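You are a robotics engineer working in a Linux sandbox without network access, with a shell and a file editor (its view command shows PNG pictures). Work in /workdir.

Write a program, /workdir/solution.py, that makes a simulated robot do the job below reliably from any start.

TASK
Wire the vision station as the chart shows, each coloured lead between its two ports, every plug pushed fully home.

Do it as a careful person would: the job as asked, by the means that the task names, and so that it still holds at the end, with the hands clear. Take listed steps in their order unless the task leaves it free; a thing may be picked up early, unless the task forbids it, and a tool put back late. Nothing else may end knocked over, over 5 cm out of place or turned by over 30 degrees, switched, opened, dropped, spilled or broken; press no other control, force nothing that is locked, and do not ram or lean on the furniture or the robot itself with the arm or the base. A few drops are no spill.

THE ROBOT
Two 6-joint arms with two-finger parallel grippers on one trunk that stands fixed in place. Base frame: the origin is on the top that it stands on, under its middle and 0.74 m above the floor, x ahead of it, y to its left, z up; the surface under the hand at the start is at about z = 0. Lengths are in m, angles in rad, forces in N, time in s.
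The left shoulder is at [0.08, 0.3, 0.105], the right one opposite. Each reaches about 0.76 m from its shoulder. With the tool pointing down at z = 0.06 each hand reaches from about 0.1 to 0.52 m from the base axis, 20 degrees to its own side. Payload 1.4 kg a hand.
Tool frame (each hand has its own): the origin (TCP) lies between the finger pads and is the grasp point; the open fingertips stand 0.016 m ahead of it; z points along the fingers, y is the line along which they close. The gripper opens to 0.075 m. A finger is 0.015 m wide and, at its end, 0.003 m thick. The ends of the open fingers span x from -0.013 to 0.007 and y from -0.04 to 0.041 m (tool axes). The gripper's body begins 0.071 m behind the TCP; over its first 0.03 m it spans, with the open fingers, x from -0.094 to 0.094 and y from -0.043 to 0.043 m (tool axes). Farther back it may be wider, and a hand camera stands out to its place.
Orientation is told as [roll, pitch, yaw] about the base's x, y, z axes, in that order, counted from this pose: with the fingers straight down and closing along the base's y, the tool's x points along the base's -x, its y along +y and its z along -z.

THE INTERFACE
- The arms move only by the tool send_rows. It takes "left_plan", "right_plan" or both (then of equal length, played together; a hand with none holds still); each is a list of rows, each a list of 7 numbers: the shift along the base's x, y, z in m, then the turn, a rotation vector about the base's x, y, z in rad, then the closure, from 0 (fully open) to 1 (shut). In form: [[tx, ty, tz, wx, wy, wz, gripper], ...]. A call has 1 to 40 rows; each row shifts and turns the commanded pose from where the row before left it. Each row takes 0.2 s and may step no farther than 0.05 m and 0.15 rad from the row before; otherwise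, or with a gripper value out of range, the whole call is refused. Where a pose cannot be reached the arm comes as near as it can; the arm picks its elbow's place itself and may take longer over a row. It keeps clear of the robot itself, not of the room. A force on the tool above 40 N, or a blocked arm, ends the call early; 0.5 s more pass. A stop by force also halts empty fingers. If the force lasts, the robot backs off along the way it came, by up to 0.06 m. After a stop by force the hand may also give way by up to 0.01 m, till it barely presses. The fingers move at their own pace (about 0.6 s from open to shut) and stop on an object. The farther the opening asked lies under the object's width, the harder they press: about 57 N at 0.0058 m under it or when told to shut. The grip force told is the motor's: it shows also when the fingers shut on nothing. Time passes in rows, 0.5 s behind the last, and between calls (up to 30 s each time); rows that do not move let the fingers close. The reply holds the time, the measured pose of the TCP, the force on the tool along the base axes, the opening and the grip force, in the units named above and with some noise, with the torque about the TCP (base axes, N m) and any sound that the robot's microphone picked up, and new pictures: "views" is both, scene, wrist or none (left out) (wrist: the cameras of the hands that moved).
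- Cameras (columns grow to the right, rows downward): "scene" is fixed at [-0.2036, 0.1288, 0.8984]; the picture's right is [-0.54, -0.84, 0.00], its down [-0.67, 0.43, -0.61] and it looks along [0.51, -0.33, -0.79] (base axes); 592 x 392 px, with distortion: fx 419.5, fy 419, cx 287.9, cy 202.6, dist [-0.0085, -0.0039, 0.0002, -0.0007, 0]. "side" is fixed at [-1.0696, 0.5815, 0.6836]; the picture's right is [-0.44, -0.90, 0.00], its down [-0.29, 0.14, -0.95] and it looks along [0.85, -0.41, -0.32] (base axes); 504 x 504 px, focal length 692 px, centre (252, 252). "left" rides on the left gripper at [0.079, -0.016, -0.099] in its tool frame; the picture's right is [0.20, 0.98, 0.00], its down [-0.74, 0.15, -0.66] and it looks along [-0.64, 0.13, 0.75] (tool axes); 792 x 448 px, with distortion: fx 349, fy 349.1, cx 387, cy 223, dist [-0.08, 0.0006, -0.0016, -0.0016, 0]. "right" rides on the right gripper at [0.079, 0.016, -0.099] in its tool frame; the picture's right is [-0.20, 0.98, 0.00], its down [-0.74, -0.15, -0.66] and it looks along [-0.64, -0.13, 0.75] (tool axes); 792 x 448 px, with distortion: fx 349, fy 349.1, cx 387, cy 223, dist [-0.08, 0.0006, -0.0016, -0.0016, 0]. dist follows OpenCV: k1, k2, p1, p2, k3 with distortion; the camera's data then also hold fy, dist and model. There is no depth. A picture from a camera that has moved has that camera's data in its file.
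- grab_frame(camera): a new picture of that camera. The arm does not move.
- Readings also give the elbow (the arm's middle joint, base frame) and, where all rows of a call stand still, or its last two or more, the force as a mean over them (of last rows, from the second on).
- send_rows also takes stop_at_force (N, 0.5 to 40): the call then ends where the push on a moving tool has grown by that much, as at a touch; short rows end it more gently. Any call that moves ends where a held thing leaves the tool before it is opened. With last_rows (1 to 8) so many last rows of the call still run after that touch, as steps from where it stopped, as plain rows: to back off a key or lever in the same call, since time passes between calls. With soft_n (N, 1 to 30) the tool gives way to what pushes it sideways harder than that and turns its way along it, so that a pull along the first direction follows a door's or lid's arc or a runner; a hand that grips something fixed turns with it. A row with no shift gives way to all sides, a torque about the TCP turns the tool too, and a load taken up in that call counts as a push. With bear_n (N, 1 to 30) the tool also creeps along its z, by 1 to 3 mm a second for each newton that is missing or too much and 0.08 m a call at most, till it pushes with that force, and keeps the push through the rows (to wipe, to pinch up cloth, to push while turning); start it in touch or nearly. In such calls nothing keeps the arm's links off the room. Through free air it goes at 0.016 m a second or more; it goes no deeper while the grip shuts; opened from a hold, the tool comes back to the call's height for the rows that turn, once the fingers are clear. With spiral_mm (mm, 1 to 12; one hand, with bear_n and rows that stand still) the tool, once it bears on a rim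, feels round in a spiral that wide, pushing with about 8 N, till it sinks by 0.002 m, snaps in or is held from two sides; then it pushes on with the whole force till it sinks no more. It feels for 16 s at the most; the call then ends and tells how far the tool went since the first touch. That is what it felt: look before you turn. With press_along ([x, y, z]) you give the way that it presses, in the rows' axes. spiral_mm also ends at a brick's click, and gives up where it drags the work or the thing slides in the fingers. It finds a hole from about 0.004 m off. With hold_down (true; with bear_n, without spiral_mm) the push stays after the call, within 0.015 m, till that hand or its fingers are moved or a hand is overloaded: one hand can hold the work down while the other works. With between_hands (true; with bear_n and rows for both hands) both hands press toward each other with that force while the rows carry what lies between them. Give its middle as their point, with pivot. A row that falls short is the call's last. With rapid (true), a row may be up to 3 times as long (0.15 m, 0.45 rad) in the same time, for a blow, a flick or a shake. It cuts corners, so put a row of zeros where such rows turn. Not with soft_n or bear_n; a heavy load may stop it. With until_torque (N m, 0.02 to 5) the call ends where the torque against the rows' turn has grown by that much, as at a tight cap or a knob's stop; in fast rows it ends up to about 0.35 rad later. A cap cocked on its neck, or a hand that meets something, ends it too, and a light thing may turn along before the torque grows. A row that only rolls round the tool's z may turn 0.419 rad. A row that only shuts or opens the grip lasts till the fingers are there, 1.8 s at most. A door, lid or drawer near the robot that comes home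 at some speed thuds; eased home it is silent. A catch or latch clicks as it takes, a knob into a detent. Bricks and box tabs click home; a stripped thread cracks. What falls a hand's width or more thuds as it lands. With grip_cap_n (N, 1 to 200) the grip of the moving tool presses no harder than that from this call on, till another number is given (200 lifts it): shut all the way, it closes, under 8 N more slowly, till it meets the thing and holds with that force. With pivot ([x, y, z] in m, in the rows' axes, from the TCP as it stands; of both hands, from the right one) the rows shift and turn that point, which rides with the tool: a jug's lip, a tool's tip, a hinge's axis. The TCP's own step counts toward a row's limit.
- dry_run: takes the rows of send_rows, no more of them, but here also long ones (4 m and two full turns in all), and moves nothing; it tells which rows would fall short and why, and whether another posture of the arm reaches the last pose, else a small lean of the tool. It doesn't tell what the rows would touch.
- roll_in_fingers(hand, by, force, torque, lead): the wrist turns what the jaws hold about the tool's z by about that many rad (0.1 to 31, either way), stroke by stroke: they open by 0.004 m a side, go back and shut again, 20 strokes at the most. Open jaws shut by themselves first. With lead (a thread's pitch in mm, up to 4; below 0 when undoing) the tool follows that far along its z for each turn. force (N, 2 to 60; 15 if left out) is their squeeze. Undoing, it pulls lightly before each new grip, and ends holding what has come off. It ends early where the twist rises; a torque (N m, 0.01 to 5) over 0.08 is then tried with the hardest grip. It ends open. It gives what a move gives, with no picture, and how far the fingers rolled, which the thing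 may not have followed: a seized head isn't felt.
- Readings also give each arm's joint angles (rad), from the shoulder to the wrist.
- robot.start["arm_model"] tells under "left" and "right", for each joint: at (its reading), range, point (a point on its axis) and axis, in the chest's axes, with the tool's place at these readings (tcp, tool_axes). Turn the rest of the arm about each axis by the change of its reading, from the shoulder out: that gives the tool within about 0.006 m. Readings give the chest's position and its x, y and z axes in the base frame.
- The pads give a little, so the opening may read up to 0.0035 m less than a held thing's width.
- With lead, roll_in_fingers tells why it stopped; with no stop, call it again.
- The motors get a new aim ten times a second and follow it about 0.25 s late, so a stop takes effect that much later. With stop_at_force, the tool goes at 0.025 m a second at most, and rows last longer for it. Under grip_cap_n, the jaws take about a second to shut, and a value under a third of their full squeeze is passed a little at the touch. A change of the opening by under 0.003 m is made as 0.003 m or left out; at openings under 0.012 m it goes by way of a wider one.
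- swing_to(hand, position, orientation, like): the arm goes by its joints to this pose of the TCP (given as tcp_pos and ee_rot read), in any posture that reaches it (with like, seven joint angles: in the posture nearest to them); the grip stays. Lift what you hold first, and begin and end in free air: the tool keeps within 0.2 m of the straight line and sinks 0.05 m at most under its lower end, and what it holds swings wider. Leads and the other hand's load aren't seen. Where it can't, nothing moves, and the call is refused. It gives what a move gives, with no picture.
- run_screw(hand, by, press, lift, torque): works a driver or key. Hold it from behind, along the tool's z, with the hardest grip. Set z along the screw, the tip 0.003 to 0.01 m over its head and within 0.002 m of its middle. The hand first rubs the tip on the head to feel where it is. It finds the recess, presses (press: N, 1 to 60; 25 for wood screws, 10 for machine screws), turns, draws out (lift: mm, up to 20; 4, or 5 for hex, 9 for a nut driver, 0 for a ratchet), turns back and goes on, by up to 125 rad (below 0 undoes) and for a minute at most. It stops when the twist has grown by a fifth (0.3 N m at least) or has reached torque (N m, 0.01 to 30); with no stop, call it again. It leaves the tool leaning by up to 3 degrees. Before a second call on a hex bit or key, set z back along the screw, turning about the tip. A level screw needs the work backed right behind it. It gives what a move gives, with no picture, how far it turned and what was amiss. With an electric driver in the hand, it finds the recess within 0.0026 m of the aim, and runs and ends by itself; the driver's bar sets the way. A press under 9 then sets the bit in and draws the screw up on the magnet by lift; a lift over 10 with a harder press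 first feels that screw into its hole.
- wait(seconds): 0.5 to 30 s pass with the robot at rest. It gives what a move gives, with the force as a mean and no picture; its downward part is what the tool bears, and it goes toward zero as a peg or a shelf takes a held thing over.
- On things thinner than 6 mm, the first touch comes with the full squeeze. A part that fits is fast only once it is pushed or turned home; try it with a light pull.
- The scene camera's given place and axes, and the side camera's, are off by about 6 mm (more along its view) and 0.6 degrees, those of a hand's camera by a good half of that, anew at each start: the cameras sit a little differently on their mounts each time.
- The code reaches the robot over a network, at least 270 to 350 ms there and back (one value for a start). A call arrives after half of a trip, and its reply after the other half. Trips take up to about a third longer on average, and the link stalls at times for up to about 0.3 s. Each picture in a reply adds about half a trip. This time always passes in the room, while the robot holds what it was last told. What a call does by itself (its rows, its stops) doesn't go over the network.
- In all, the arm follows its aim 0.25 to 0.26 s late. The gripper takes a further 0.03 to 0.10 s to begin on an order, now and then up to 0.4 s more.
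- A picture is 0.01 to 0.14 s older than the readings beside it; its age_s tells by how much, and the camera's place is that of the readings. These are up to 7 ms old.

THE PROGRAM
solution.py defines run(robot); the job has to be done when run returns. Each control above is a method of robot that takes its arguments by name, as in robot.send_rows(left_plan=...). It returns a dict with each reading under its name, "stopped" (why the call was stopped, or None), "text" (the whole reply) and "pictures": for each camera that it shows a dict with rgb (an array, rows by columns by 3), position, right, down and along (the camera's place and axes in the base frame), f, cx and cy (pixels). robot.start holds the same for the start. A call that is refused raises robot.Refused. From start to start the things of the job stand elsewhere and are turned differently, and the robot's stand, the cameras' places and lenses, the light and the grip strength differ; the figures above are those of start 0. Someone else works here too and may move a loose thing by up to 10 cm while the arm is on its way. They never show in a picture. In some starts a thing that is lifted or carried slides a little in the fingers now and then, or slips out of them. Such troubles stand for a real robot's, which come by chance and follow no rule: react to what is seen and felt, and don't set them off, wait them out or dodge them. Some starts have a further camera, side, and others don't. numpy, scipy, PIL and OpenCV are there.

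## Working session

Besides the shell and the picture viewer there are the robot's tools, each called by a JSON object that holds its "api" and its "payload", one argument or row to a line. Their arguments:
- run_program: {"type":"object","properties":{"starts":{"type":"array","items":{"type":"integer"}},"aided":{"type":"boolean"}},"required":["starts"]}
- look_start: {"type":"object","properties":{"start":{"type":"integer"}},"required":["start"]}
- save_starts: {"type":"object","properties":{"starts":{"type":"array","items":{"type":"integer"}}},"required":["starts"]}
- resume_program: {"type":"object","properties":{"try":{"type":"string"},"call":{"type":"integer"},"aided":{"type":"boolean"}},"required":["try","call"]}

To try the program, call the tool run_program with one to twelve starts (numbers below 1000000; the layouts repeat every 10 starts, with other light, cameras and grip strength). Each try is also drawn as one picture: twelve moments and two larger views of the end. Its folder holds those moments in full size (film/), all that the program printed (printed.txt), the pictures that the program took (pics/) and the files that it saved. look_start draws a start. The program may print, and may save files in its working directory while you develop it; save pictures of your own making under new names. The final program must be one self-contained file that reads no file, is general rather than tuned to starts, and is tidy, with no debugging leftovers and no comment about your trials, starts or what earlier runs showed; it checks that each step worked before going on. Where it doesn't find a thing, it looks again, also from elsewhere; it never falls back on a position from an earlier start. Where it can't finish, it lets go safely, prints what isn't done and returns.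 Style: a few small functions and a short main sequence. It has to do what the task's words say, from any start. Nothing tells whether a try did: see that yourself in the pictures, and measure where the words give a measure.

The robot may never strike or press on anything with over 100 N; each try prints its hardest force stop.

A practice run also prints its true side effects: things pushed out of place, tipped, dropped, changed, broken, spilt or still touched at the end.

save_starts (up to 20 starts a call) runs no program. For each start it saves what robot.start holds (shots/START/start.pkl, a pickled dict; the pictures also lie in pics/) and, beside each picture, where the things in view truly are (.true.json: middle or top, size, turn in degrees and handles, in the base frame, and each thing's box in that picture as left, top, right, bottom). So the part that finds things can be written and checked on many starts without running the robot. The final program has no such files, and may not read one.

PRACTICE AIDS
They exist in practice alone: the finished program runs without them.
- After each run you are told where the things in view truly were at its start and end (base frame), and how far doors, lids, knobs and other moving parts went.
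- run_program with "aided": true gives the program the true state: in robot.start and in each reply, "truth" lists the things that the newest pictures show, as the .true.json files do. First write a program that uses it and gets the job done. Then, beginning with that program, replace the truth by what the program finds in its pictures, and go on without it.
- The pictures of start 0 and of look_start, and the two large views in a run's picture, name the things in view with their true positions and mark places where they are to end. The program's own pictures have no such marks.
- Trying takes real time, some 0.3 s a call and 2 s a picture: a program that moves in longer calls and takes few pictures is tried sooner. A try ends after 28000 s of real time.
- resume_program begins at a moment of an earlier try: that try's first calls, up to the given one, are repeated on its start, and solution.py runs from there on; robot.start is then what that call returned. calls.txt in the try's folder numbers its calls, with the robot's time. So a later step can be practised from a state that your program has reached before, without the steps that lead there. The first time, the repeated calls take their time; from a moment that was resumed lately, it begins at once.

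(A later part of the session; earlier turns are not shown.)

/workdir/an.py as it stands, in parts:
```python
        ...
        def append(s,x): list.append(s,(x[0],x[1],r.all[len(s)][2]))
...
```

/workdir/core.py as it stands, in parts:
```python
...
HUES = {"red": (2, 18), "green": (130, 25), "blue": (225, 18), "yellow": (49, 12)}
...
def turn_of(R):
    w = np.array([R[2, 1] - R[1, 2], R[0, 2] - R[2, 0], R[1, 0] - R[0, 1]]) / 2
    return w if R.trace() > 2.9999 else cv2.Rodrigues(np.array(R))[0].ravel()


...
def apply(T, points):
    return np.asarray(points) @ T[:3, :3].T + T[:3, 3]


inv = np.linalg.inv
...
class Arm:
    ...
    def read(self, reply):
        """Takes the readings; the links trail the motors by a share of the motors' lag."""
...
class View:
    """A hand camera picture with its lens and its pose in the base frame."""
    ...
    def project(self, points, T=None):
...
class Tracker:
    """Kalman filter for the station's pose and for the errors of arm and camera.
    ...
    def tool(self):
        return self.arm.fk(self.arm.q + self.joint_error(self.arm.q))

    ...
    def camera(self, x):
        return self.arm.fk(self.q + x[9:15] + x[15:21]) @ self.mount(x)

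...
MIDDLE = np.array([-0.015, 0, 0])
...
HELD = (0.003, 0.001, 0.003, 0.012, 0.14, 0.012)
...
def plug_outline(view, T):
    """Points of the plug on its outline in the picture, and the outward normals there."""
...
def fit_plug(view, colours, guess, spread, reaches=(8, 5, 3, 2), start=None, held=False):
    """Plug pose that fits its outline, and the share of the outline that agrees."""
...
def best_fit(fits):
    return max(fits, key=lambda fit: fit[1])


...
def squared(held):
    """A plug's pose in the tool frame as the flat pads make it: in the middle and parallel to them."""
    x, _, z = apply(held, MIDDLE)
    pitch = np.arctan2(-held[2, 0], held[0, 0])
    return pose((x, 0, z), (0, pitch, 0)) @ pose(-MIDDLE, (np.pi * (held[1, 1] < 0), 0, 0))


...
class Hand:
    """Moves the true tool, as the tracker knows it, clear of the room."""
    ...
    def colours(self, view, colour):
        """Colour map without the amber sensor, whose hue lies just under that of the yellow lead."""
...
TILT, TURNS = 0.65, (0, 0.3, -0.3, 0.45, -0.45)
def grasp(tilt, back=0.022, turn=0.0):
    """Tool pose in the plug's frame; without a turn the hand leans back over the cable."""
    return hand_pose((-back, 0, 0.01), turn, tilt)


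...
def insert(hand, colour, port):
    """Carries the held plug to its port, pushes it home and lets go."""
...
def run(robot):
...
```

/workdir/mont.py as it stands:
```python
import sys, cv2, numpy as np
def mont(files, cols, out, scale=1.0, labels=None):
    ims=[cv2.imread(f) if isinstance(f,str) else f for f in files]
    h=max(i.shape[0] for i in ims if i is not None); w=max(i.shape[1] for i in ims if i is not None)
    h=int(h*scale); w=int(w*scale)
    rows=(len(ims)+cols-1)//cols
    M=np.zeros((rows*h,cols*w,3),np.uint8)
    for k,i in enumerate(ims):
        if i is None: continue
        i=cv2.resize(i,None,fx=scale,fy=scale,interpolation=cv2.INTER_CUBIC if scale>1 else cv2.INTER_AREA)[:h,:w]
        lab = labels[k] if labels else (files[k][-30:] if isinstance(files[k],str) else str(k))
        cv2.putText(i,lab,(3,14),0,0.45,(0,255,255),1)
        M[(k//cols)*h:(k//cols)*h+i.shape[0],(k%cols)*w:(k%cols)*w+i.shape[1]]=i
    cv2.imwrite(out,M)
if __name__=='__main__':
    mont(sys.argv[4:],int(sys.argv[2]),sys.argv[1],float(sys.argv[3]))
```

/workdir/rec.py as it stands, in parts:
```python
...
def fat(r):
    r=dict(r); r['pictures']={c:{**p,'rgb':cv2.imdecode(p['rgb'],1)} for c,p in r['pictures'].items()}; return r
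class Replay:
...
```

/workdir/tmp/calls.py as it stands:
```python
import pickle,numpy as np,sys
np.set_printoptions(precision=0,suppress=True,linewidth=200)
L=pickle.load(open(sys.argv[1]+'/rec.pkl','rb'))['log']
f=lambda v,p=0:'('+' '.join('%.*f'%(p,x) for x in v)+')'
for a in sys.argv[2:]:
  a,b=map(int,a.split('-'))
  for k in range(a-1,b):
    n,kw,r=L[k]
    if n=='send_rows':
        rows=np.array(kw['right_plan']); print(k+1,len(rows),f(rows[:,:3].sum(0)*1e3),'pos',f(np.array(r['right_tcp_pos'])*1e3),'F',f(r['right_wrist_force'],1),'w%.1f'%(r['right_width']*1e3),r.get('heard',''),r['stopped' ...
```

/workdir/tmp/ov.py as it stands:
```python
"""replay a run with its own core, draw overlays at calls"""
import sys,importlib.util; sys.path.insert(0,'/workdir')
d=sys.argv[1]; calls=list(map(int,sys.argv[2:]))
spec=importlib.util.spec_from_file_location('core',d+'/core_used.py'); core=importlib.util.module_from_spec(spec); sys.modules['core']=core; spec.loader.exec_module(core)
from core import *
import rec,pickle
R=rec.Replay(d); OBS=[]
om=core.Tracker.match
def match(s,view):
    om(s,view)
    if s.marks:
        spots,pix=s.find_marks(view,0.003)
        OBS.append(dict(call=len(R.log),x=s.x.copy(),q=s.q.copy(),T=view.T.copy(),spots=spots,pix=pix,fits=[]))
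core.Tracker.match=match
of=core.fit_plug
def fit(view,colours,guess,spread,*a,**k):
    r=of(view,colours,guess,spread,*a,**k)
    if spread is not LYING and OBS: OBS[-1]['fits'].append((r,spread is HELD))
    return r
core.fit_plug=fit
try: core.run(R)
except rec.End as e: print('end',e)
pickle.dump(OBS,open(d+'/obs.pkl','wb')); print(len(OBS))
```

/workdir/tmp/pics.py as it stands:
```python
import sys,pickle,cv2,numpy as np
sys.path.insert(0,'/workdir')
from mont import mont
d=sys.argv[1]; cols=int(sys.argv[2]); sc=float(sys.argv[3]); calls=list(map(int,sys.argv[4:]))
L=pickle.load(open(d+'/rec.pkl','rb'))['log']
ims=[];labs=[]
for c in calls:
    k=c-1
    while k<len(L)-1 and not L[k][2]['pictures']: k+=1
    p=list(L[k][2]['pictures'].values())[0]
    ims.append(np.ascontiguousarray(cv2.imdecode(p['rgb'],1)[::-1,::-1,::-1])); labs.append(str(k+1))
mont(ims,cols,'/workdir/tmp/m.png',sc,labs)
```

View /workdir/tmp/m.png

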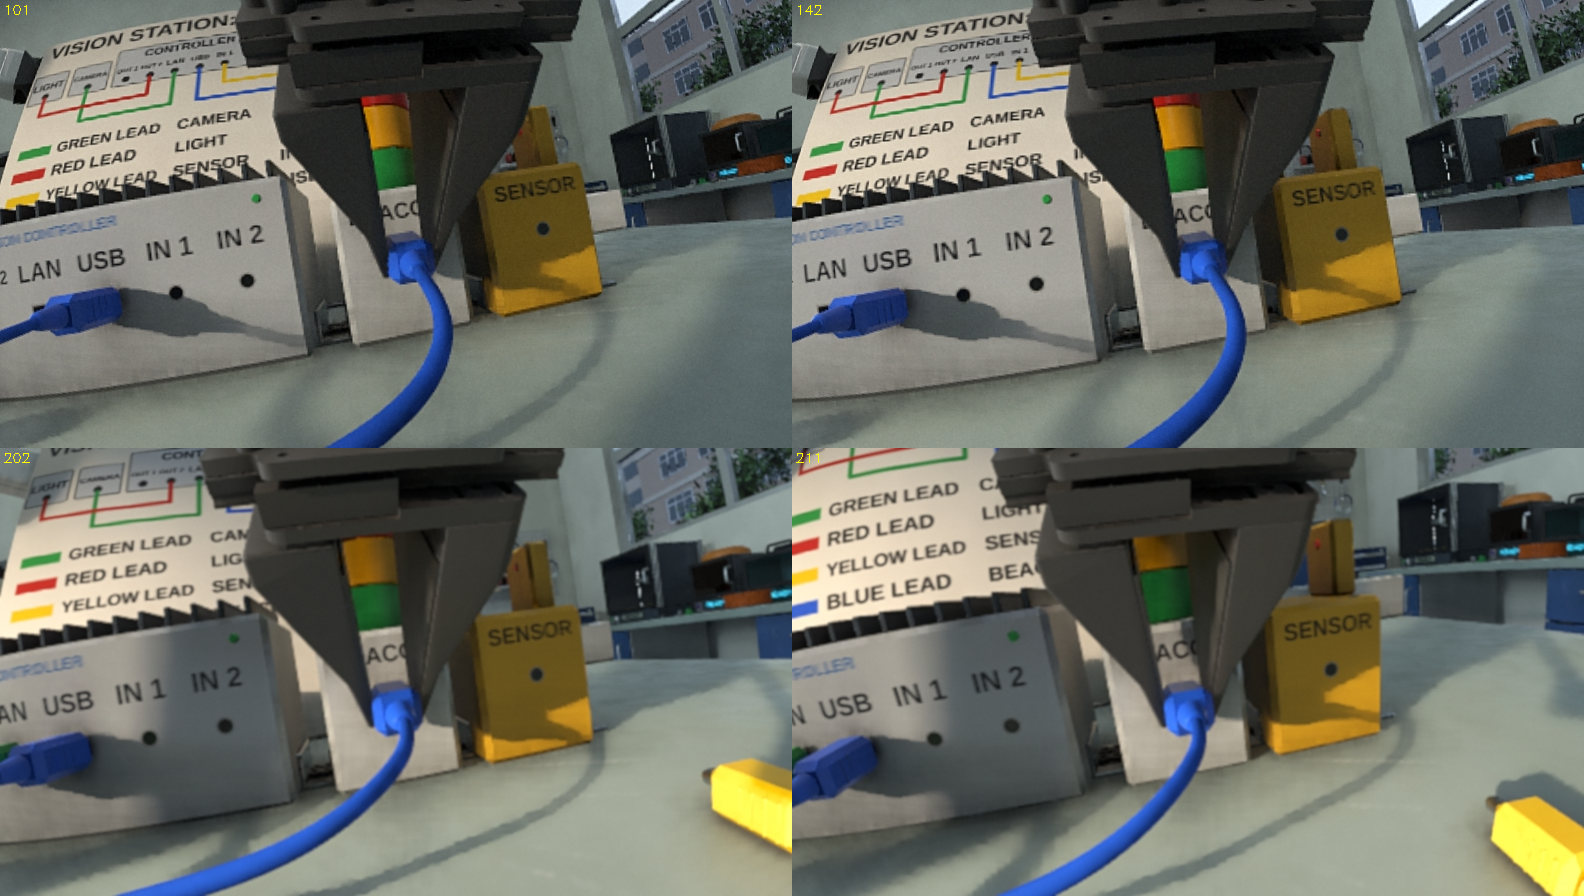

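```bash
cd /workdir && (for s in 24 36 41 42 45; do python3 tmp/ov.py runs/035_start$s | tail -1; done) & (cd /workdir; for s in 29 46 40 43 47; do python3 tmp/ov.py runs/035_start$s | tail -1; done); wait; cd /workdir; cat > tmp/ov3.py <<'E'
import sys; sys.path.insert(0,'/workdir')
import rec,pickle,core
from core import *
from mont import mont
ims=[];labs=[]
for a in sys.argv[1:]:
  d,calls=a.split(':'); d='runs/'+d
  OBS=pickle.load(open(d+'/obs.pkl','rb')); L=pickle.load(open(d+'/rec.pkl','rb'))['log']
  for c in map(int,calls.split(',')):
    o=next(o for o in OBS if o['call']>=c)
    v=View(rec.fat(L[o['call']-1][2])['pictures']['right'],o['T']); Z=4
    T,q=o['fits'][0][0]; m=(v.project(apply(T,MIDDLE))-48).astype(int)
    im=cv2.resize(v.rgb[m[1]:m[1]+96,m[0]:m[0]+96,::-1].astype(np.uint8),None,fx=Z,fy=Z,interpolation=cv2.INTER_CUBIC)
    for p in v.project(apply(T,plug_outline(v,T)[0])): cv2.circle(im,tuple(((p-m+.5)*Z).astype(int)),1,(255,255,255),-1)
    ims.append(np.ascontiguousarray(im[::-1,::-1])); labs.append('%s %d q%.2f'%(d[-2:],o['call'],q))
mont(ims,4,'tmp/m.png',1,labs)
E
python3 tmp/ov3.py 035_start29:97,99 035_start24:198,200,202,204 035_start36:141,148 035_start40:356,363 035_start45:181 035_start47:445
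```

```text
308
276
167
290
216
163
172
197
168
189
```

View /workdir/tmp/m.png

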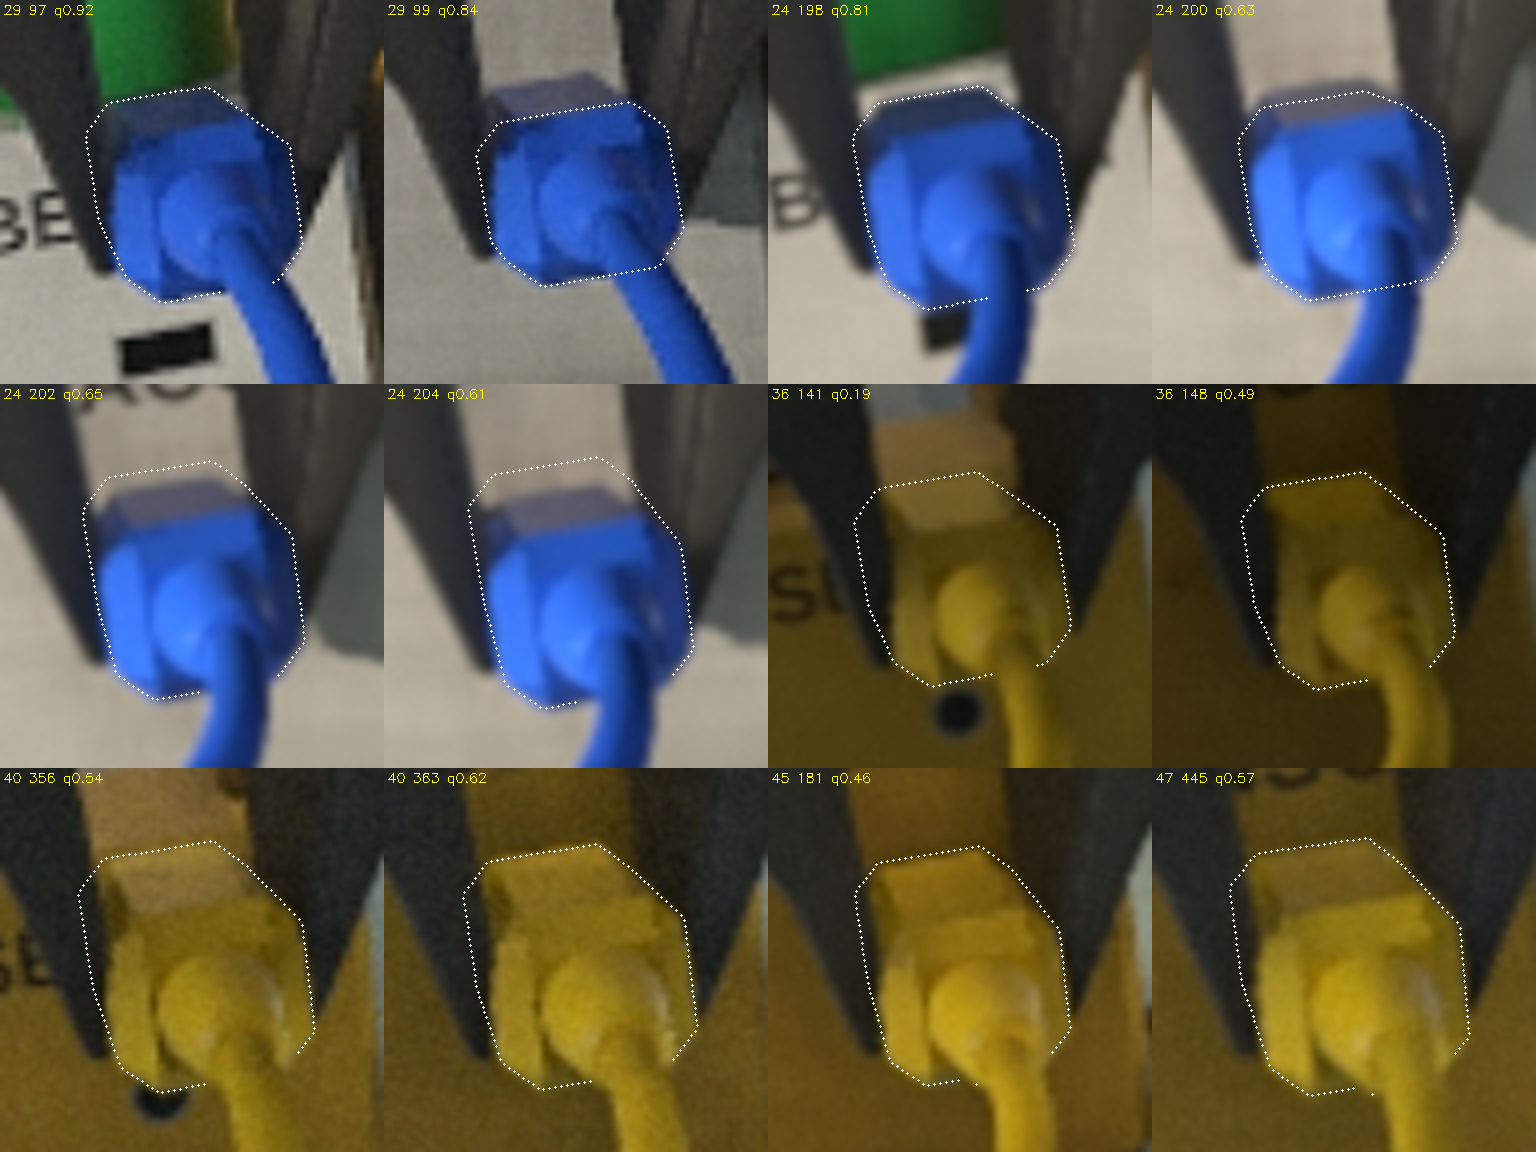

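```bash
cd /workdir && cat > tmp/hd.py <<'E'
"""replay a run with its own core, dump held looks"""
import sys,importlib.util; sys.path.insert(0,'/workdir')
d=sys.argv[1]
spec=importlib.util.spec_from_file_location('core',d+'/core_used.py'); core=importlib.util.module_from_spec(spec); sys.modules['core']=core; spec.loader.exec_module(core)
from core import *
import rec,pickle
R=rec.Replay(d); SEQ=[]; last=[None]
os=core.see_held
def see(h,c):
    before=h.held
    if before is not last[0]: SEQ.append([])
    r=os(h,c); last[0]=h.held
    SEQ[-1].append(dict(call=len(R.log),colour=c,before=before,after=h.held,ok=r,tool=h.eye.tool(),cam=h.eye.camera(h.eye.x),x=h.eye.x.copy(),pic=R.all[len(R.log)-1][2]['pictures']['right']))
    return r
core.see_held=see
core.print=lambda *a:0
try: core.run(R)
except rec.End as e: print('end',e)
pickle.dump(SEQ,open(d+'/held.pkl','wb')); print(len(SEQ),end=' ')
E
ls -d runs/035_* runs/031_start{21,22,23,25,26,27,28,36} | OMP_NUM_THREADS=1 xargs -P2 -n1 python3 tmp/hd.py
```

```text
8 9 8 9 12 8 8 18 12 8 10 8 8 8 8 8 8 11 
```

```bash
cd /workdir && cat > tmp/he.py <<'E'
import sys,glob; sys.path.insert(0,'/workdir')
import rec,pickle,core
from core import *
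from multiprocessing import Pool
cv2.setNumThreads(1)
def area(view,T,corners):
    mask=np.zeros(view.grey.shape,np.uint8)
    cv2.fillConvexPoly(mask,cv2.convexHull(view.project(apply(T,corners)).round().astype(np.int32)),1); return mask>0
def sheen(view,colour,plug):
    tint=view.saturation*np.cos(np.radians(view.hue-HUES[colour][0]))
    top,beyond=(area(view,plug,[(x,y,z) for x,z in (near,(0,0.014)) for y in (-0.007,0.007)]) for near in ((-0.027,0.005),(0,0.01)))
    back=np.percentile(tint[beyond],85)
    return top*np.clip((tint-max(back,-0.1)-0.06)/0.1,0,1)
def old(view,colours,tool,held,colour,spread=HELD):
    guess = tool @ squared(held)
    T, quality = fit_plug(view, colours, guess, HELD, held=True)
    if quality < 0.75:
        starts = [(dx, 0, dz, 0, turn, 0) for dx in (-0.004, 0.004) for dz in (-0.004, 0.004) for turn in (-0.25, 0.25)]
        slid = best_fit(fit_plug(view, colours, guess, HELD, start=start, held=True) for start in starts)
        T, quality = slid if slid[1] > 0.85 else fit_plug(view, colours, guess, spread, held=True)
    return T,quality
def new(view,colours,tool,held,colour):
    return old(view,np.maximum(colours,sheen(view,colour,tool@held)).astype(np.float32),tool,held,colour)
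def new2(view,colours,tool,held,colour):
    return old(view,np.maximum(colours,sheen(view,colour,tool@held)).astype(np.float32),tool,held,colour,(0.0003, 0.001, 0.0003, 0.012, 0.005, 0.012))
def job(d):
    out=[]
    for seq in pickle.load(open(d+'/held.pkl','rb')):
        h=Hand.__new__(Hand); h.eye=Tracker.__new__(Tracker); helds={f:seq[0]['before'] for f in FS}; res={f:[] for f in FS}
        for o in seq:
            h.eye.x=o['x']; v=View({**o['pic'],'rgb':cv2.imdecode(o['pic']['rgb'],1)},o['cam']); col=h.colours(v,o['colour'])
            for f in FS:
                T,q=globals()[f](v,col,o['tool'],helds[f],o['colour'])
                if q>0.62: helds[f]=inv(o['tool'])@T
                G=grasp(TILT)@helds[f]; res[f].append((o['call'],G[0,3]*1e3,apply(G,(0.009,0,0))[2]*1e3,np.degrees(turn_of(G[:3,:3])[1]),q))
        out.append((d[5:],seq[0]['colour'],{f:np.array(r) for f,r in res.items()}))
    return out
FS=sys.argv[1:]
if __name__=='__main__':
    A=sum(Pool(2).map(job,[p[:-9] for p in sorted(glob.glob('runs/*/held.pkl'))],1),[]); pickle.dump(A,open('tmp/he.pkl','wb'))
    for d,c,res in A:
        if max(np.ptp(r[:,3]) for r in res.values())>4:
            print(d[2:3]+d[-3:],c[:3],int(res[FS[0]][0,0]),len(res[FS[0]]),' | '.join('%5.1f %5.1f [%5.1f %5.1f] u%d'%(r[0,3],np.median(r[:,3]),r[:,3].min(),r[:,3].max(),(r[:,4]<0.62).sum()) for r in res.values()))
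    for f in FS: print(f,'mean jump of nose %.3f'%np.mean(np.concatenate([np.minimum(np.abs(np.diff(r[f][:,2])),3) for _,_,r in A])),'q %.3f'%np.mean(np.concatenate([r[f][:,4] for _,_,r in A])))
E
time OMP_NUM_THREADS=1 python3 tmp/he.py old new new2
```

```text
1t21 yel 252 16   5.0   0.6 [  0.5   5.0] u12 |   0.0   0.5 [ -0.0   1.2] u10 |   0.1   0.4 [ -0.1   0.5] u9
1t23 gre 81 12  -0.6  -0.9 [ -1.7  -0.5] u0 |  -0.7  -0.9 [ -6.5  -0.5] u0 |  -0.7  -0.9 [ -6.5  -0.5] u0
1t23 yel 324 12  -0.0  -4.6 [ -5.0  -0.0] u1 |  -0.0  -4.7 [ -5.0  -0.0] u1 |  -0.0  -4.7 [ -5.0  -0.0] u1
1t25 gre 319 10   0.7   0.5 [ -2.0   0.8] u0 |   0.5   0.5 [ -7.6   0.8] u0 |   0.5   0.5 [ -7.6   0.8] u0
1t26 gre 313 2  -0.0   7.4 [ -0.0  14.9] u1 |  15.0  15.2 [ 15.0  15.3] u0 |  15.0  15.2 [ 15.0  15.3] u0
1t26 yel 483 16  -0.1   0.1 [ -0.2   1.1] u4 |  -0.4   0.2 [ -0.4   5.2] u6 |  -0.4  -0.3 [ -0.4  -0.2] u8
1t28 blu 76 12  -0.3  -3.8 [ -4.8  -0.3] u0 |  -0.4  -3.8 [ -4.8  -0.3] u0 |  -0.4  -3.8 [ -4.8  -0.3] u0
1t36 gre 280 21   2.4  -0.4 [ -0.9   9.4] u2 |  -1.6  -0.7 [ -1.6   5.5] u0 |  -1.6  -0.7 [ -1.6   5.5] u0
1t36 blu 860 12   8.5   8.9 [  8.5  15.4] u3 |   8.5   8.9 [  8.5   9.5] u0 |   8.5   8.8 [  8.5   9.5] u0
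1t36 gre 933 12  10.6  10.6 [ 10.5  14.5] u0 |  10.4  10.5 [ 10.3  14.4] u0 |  10.4  10.5 [ 10.3  13.8] u0
1t36 gre 1087 12  10.1  10.2 [  9.9  14.3] u0 |   9.8  10.0 [  9.6  14.2] u0 |   9.8  10.0 [  9.6  14.2] u0
5t24 gre 38 12  -0.1   1.3 [ -0.1   4.5] u6 |   1.9   2.3 [  1.6   3.6] u0 |   1.9   2.3 [  1.6   3.6] u0
5t24 gre 135 17   0.4   0.5 [ -1.1   3.3] u0 |  -0.0   0.4 [ -1.4   3.3] u1 |  -0.3   0.5 [ -1.2   3.0] u0
5t24 blu 195 9   6.3   1.7 [ -3.7  10.0] u2 |   6.2   6.6 [  6.2   6.8] u0 |   6.2   6.6 [  6.2   6.8] u0
5t24 blu 247 18   5.7   6.1 [ -2.1  16.2] u5 |   7.0   6.8 [  6.3   7.5] u0 |   7.0   6.8 [  6.3   7.5] u0
5t24 blu 345 16   5.7   7.7 [ -2.1  16.2] u3 |   6.4   6.6 [  0.5   7.2] u0 |   5.4   6.6 [  0.5   7.2] u0
5t29 blu 94 65   5.3  16.2 [  4.7  18.3] u0 |   5.3   5.4 [  4.8   5.8] u0 |   5.3   5.4 [  4.8   5.8] u0
5t29 blu 257 22   5.4  18.5 [  4.3  19.1] u1 |   5.3   5.0 [  3.5   5.3] u0 |   5.3   5.0 [  3.5   5.3] u0
5t29 yel 385 13  -1.5  -1.0 [ -1.5   2.3] u9 |  -1.7  -1.3 [ -1.7   2.3] u9 |  -1.7  -1.3 [ -1.7  -1.1] u9
5t29 gre 434 28  -0.0  -0.5 [ -2.8  17.7] u4 |  -0.4  -0.9 [ -6.8   0.4] u0 |  -0.4  -0.9 [ -6.8   0.4] u0
5t29 blu 719 13   7.8   7.5 [  6.0  13.1] u3 |   5.7   6.2 [  5.7   6.6] u0 |   5.7   6.2 [  5.7   6.6] u0
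5t36 gre 187 12   3.4   2.6 [  2.0  14.7] u0 |   3.2   2.3 [  1.6  11.4] u0 |   3.2   2.3 [  1.6  11.4] u0
5t40 gre 31 12   0.1  -0.9 [ -1.3   0.1] u0 |   0.1  -0.9 [ -6.8   0.1] u0 |   0.6  -0.9 [ -6.7   0.6] u0
5t41 yel 220 15  -0.7  -0.3 [ -5.4   0.9] u3 |  -0.7  -0.7 [ -5.4   0.9] u3 |  -0.0  -0.4 [ -0.7  -0.0] u3
5t42 yel 470 13  -0.4   2.4 [ -0.4   3.1] u1 |  -0.5   2.2 [ -1.5   3.2] u1 |  -0.5   2.3 [ -0.5   2.7] u1
5t43 gre 33 11   1.3  -0.5 [ -0.8   5.5] u0 |   0.8  -0.6 [ -1.3   0.8] u0 |   0.8  -0.6 [ -1.0   0.8] u0
5t46 gre 185 45   2.0  17.6 [  1.0  18.5] u0 |   1.3  14.2 [  0.2  18.1] u0 |   1.3  14.2 [  0.2  18.1] u0
5t46 blu 344 12  -0.0   4.3 [ -0.0   4.7] u1 |  15.4   4.2 [  3.9  15.4] u0 |  -0.0   4.1 [ -0.0   4.7] u1
5t46 gre 691 7  16.8  15.0 [ 14.0  16.8] u0 |   6.0  12.8 [  6.0  13.2] u0 |   6.0  12.8 [  6.0  13.2] u0
old mean jump of nose 0.172 q 0.882
new mean jump of nose 0.126 q 0.911
new2 mean jump of nose 0.107 q 0.911
real	1m49.732s
user	3m34.727s
sys	0m1.597s
```

```bash
cd /workdir && python3 - <<'E'
import pickle,numpy as np
for d,c,res in pickle.load(open('tmp/he.pkl','rb')):
    r=res['new2']
    if np.ptp(r[:,3])>4.9 and c!='yellow': print(d,c,' '.join('%d:%.0f'%(a,p) for a,p in r[:14,[0,3]]))
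E
python3 tmp/ov3.py 031_start23:84 031_start25:322 035_start40:34 035_start29:437 035_start36:190,192 035_start46:185,188,190,192,200,344; awk -F'[][]' '$2>=170 && $2<=345' runs/035_start46/log.txt | cut -c1-110 | awk 'NR<24 || !/cmd/'
```

```text
031_start23 green 81:-1 84:-6 86:-1 88:-1 90:-2 93:-1 95:-1 97:-1 99:-1 101:-1 103:-0 106:-1
031_start25 green 319:1 322:-8 324:0 326:1 329:0 331:1 333:1 335:0 337:0 340:1
031_start36 green 280:-2 283:-1 285:-1 287:-1 289:-1 292:-2 294:-1 296:-1 298:-1 300:-1 302:-1 304:-0 306:-0 308:5
035_start24 blue 345:5 348:7 350:6 352:6 355:1 357:0 359:6 361:7 363:7 365:7 367:7 369:7 371:7 373:7
035_start29 green 434:-0 437:-0 439:-4 441:-1 443:-1 446:-1 448:-0 450:-1 452:-1 454:-1 456:-1 458:0 461:-1 463:-0
035_start36 green 187:3 190:2 192:2 194:2 196:2 199:2 201:2 203:2 205:3 207:2 209:2 211:11
035_start40 green 31:1 34:-7 36:-1 38:-1 40:-1 43:-1 45:-1 47:-1 49:-1 51:-1 53:-1 56:-1
035_start46 green 185:1 188:2 190:0 192:1 195:1 197:1 199:1 201:1 203:6 205:7 207:6 209:7 211:7 213:7
035_start46 green 691:6 693:13 695:13 697:13 699:13 701:13 704:13
[174] search green ['CAMERA', 'LAN'] (-207 -97 6 y11) (-10 -82 6 y-7) 575 others 2 harm [1, 1]
[176]  pick (-10 -82 6 y-7) tilt 0.65 back 22 turn -0.0
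[184]  insert LAN width 0.016
[185]   . held True (-2.5 0.4 -0.1 0.5 2.0 -0.2) seen 20
[188]   . held True (-5.0 0.6 0.2 0.5 3.7 -1.1) seen 22
[190]   . held True (-3.0 0.6 0.3 0.6 1.7 0.1) seen 16
[192]   . held True (-2.3 0.3 0.1 0.4 1.4 -0.2) seen 17
[195]     . cmd (2.0 0.0 0.0) F (-2.7 0.6 -2.0) at (-8.0 -0.2 -0.4 -0.5 -0.6 -0.0)  16 
[197]     . cmd (5.0 0.0 0.0) F (-7.8 0.0 -1.5) at (-6.2 -0.3 -0.8 0.3 0.7 -0.4)  18 
[199]     . cmd (8.0 0.0 0.0) F (-7.0 -0.0 -3.5) at (-4.0 -0.1 -0.4 0.1 -0.8 0.4)  18 
[201]     . cmd (11.0 0.0 0.0) F (-13.9 -1.4 -3.1) at (-3.7 -0.3 -4.5 0.7 9.6 -0.9)  18 
[203]     . cmd (4.0 0.0 0.7) F (2.5 -0.5 0.2) at (-2.8 -0.3 -2.3 -0.0 -0.3 -0.6)  19 
[205]     . cmd (7.0 0.0 0.3) F (-7.8 2.5 -0.9) at (-3.0 -0.4 -2.2 -0.2 -0.6 -0.9)  18 
[207]     . cmd (10.0 0.0 0.2) F (-10.5 0.9 -2.5) at (-2.7 -0.6 -2.0 -0.1 -0.9 -1.1)  19 
[209]     . cmd (13.0 0.0 0.1) F (-10.7 0.7 -2.2) at (-3.0 -0.6 -1.9 -0.1 -0.7 -0.7)  19 
[211]     . cmd (16.0 0.0 0.0) F (-16.4 1.2 -1.6) at (-3.1 -0.7 -1.8 -0.1 -0.5 -1.0)  20 
[213]     . cmd (19.0 0.0 0.0) F (-19.5 0.1 -3.7) at (-2.5 -0.6 -1.5 0.0 -1.5 0.1)  20 
[215]     . cmd (22.0 0.0 0.0) F (-20.2 0.8 -2.5) at (-0.7 -0.5 -2.2 0.1 0.4 0.6)  20 
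[217]     . cmd (25.0 0.0 0.0) F (-22.7 -1.0 2.6) at (-0.7 -0.3 -2.5 0.6 1.2 0.7)  20 
[220]     . cmd (0.0 0.0 0.0) F (6.4 -1.5 -0.9) at (-1.9 0.2 -3.7 0.4 4.7 1.2)  20 
[220]   PUSH LAN False aimed (-10.4 1.3 -1.2) end (-1.9 0.2 -3.7) steps 13 light 3 Fmax 23 
[222]   . held True (-5.0 -0.7 -4.6 -0.1 18.5 -2.8) seen 20
[224]   . held True (-5.1 0.2 -3.2 -0.2 15.6 -1.2) seen 19
[226]   . held True (-5.0 -0.6 -4.3 -0.4 18.0 -2.6) seen 17
[278]   PUSH LAN True aimed (-11.0 -0.2 -4.4) end (-1.5 -1.3 -2.1) steps 25 light 13 Fmax 25 
[286] search blue ['USB'] (-44 -103 8 y-130) 674 others 2 harm [0]
[286]  > bring_plug
[288]  pick (-44 -103 8 y-130) tilt 0.1 back 22 turn 0.3
[296]   lay down (-1 -132 19 y-57)
[304] !! advance green: stopped in row 17 (right hand): the held thing left the tool; the commanded pose is no
[315] gap CAMERA None
[327] search green ['CAMERA'] (-163 -125 6 y40) 1116 others 3 harm [2]
[327]  > bring_plug
[333] search blue ['USB'] (-83 -146 7 y-262) 693 others 3 harm [0]
[335]  pick (-83 -146 7 y-262) tilt 0.65 back 22 turn -0.0
[343]  insert USB width 0.016
[344]   . held False (0.0 0.0 0.0 0.0 -0.0 0.0) seen 10
```

View /workdir/tmp/m.png

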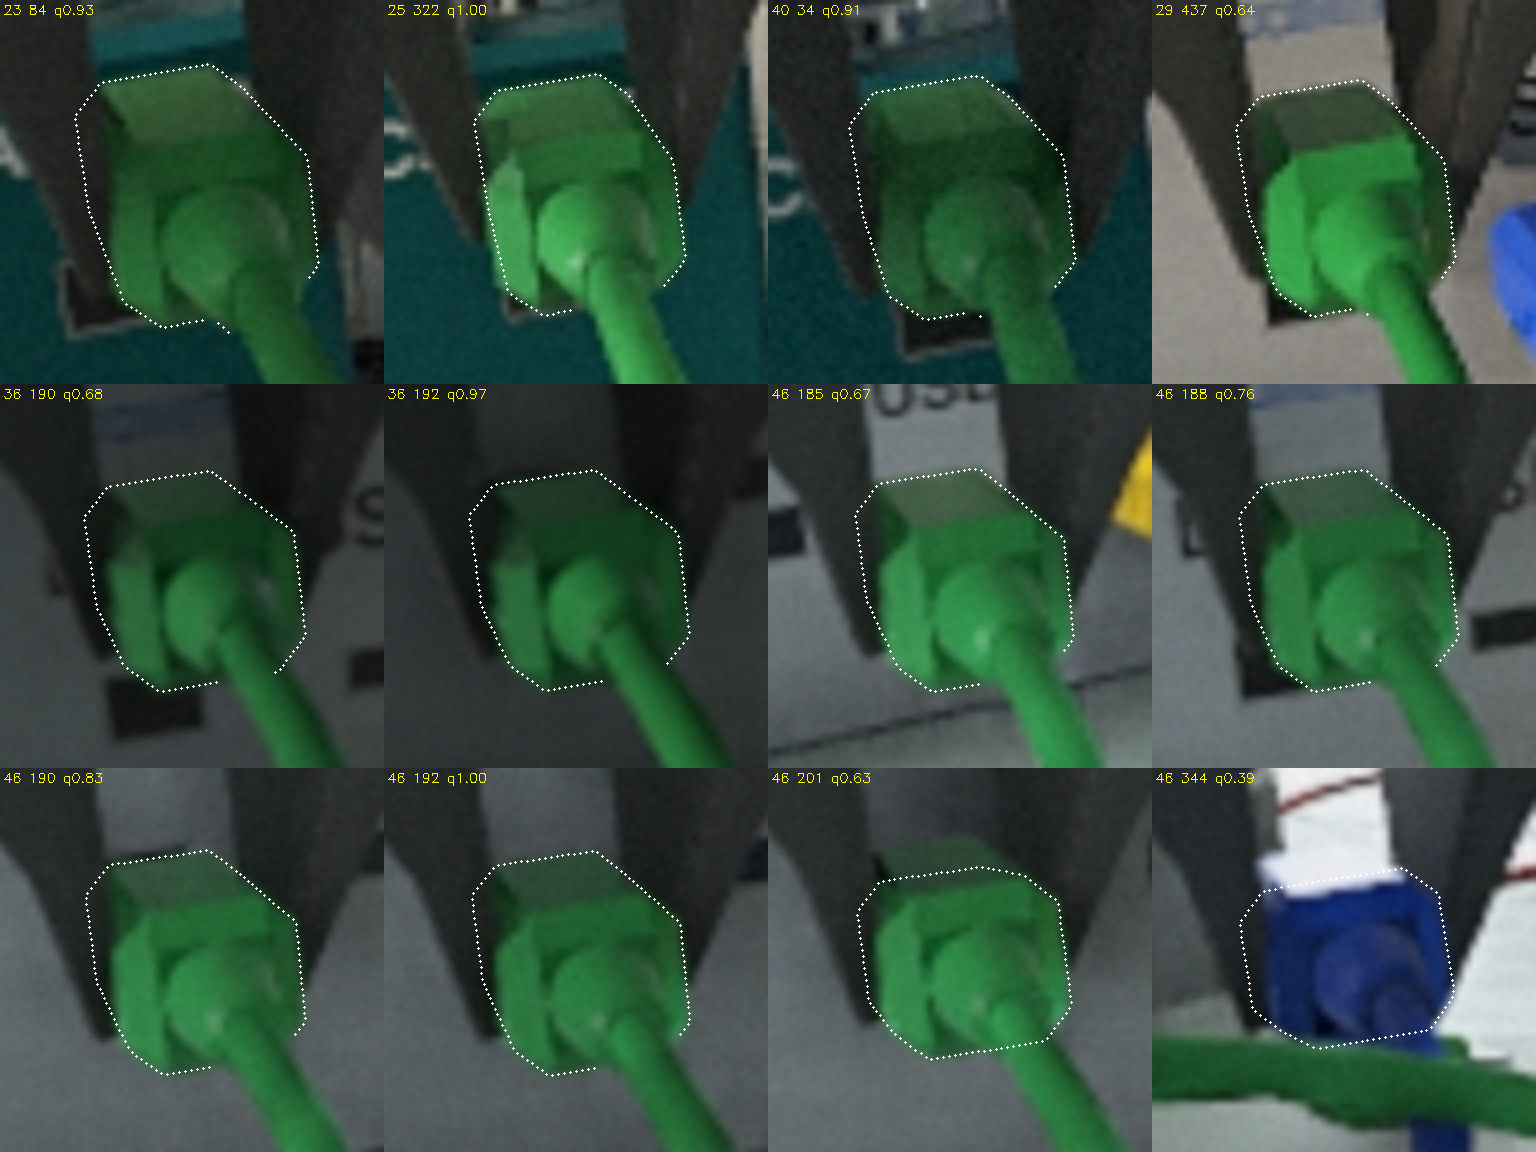

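```bash
cd /workdir && python3 - <<'E'
s=open('tmp/he.py').read()
s=s.replace("return top*np.clip(","return top*(view.saturation<0.5)*np.clip(")
open('tmp/he.py','w').write(s)
E
OMP_NUM_THREADS=1 python3 tmp/he.py new2; python3 tmp/calls.py runs/035_start46 296-306 | cut -c1-200; python3 tmp/pics.py runs/035_start46 2 1 284 291 308 326 332 344
```

```text
1t23 yel 324 12  -0.0  -4.7 [ -5.0  -0.0] u1
1t28 blu 76 12  -0.4  -3.8 [ -4.8  -0.3] u0
1t36 gre 280 21  -1.6  -0.7 [ -1.6   5.5] u0
1t36 gre 1087 12  10.1  10.2 [  9.9  14.3] u0
5t24 gre 135 17  -0.4   0.5 [ -1.2   3.0] u0
5t24 blu 345 16   5.4   6.6 [  0.5   7.2] u0
5t29 gre 434 28  -0.4  -0.9 [ -3.6   0.4] u0
5t36 gre 187 12   3.2   2.3 [  1.6  11.4] u0
5t46 gre 185 45   1.3  14.2 [  0.2  18.1] u0
5t46 blu 344 12  -0.0   4.1 [ -0.0   4.7] u1
5t46 gre 691 7   6.0  12.8 [  6.0  13.2] u0
new2 mean jump of nose 0.097 q 0.913
296 7 (1 2 66) pos (234 -86 74) F (0.5 0.1 -1.9) w16.0   
298 11 (9 -73 -6) pos (243 -157 74) F (1.2 2.1 -0.2) w16.0   
299 7 (-1 -3 -58) pos (243 -158 20) F (0.2 1.1 0.5) w16.0   
300 3 (0 0 0) pos (242 -158 20) F (0.5 1.3 1.3) w31.9   
301 7 (1 3 64) pos (242 -158 76) F (0.7 0.1 -1.8) w32.3   
303 17 (-92 151 59) pos (153 -14 142) F (-0.7 -2.0 -1.1) w1.5 thud stopped in row 17 (right hand): the held thing left the tool; the commanded pose is now the measured one 
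305 3 (0 0 0) pos (154 -14 142) F (-1.0 -0.2 -0.4) w25.5   
306 8 (8 38 54) pos (162 24 196) F (-0.8 -2.0 -2.1) w25.5   
```

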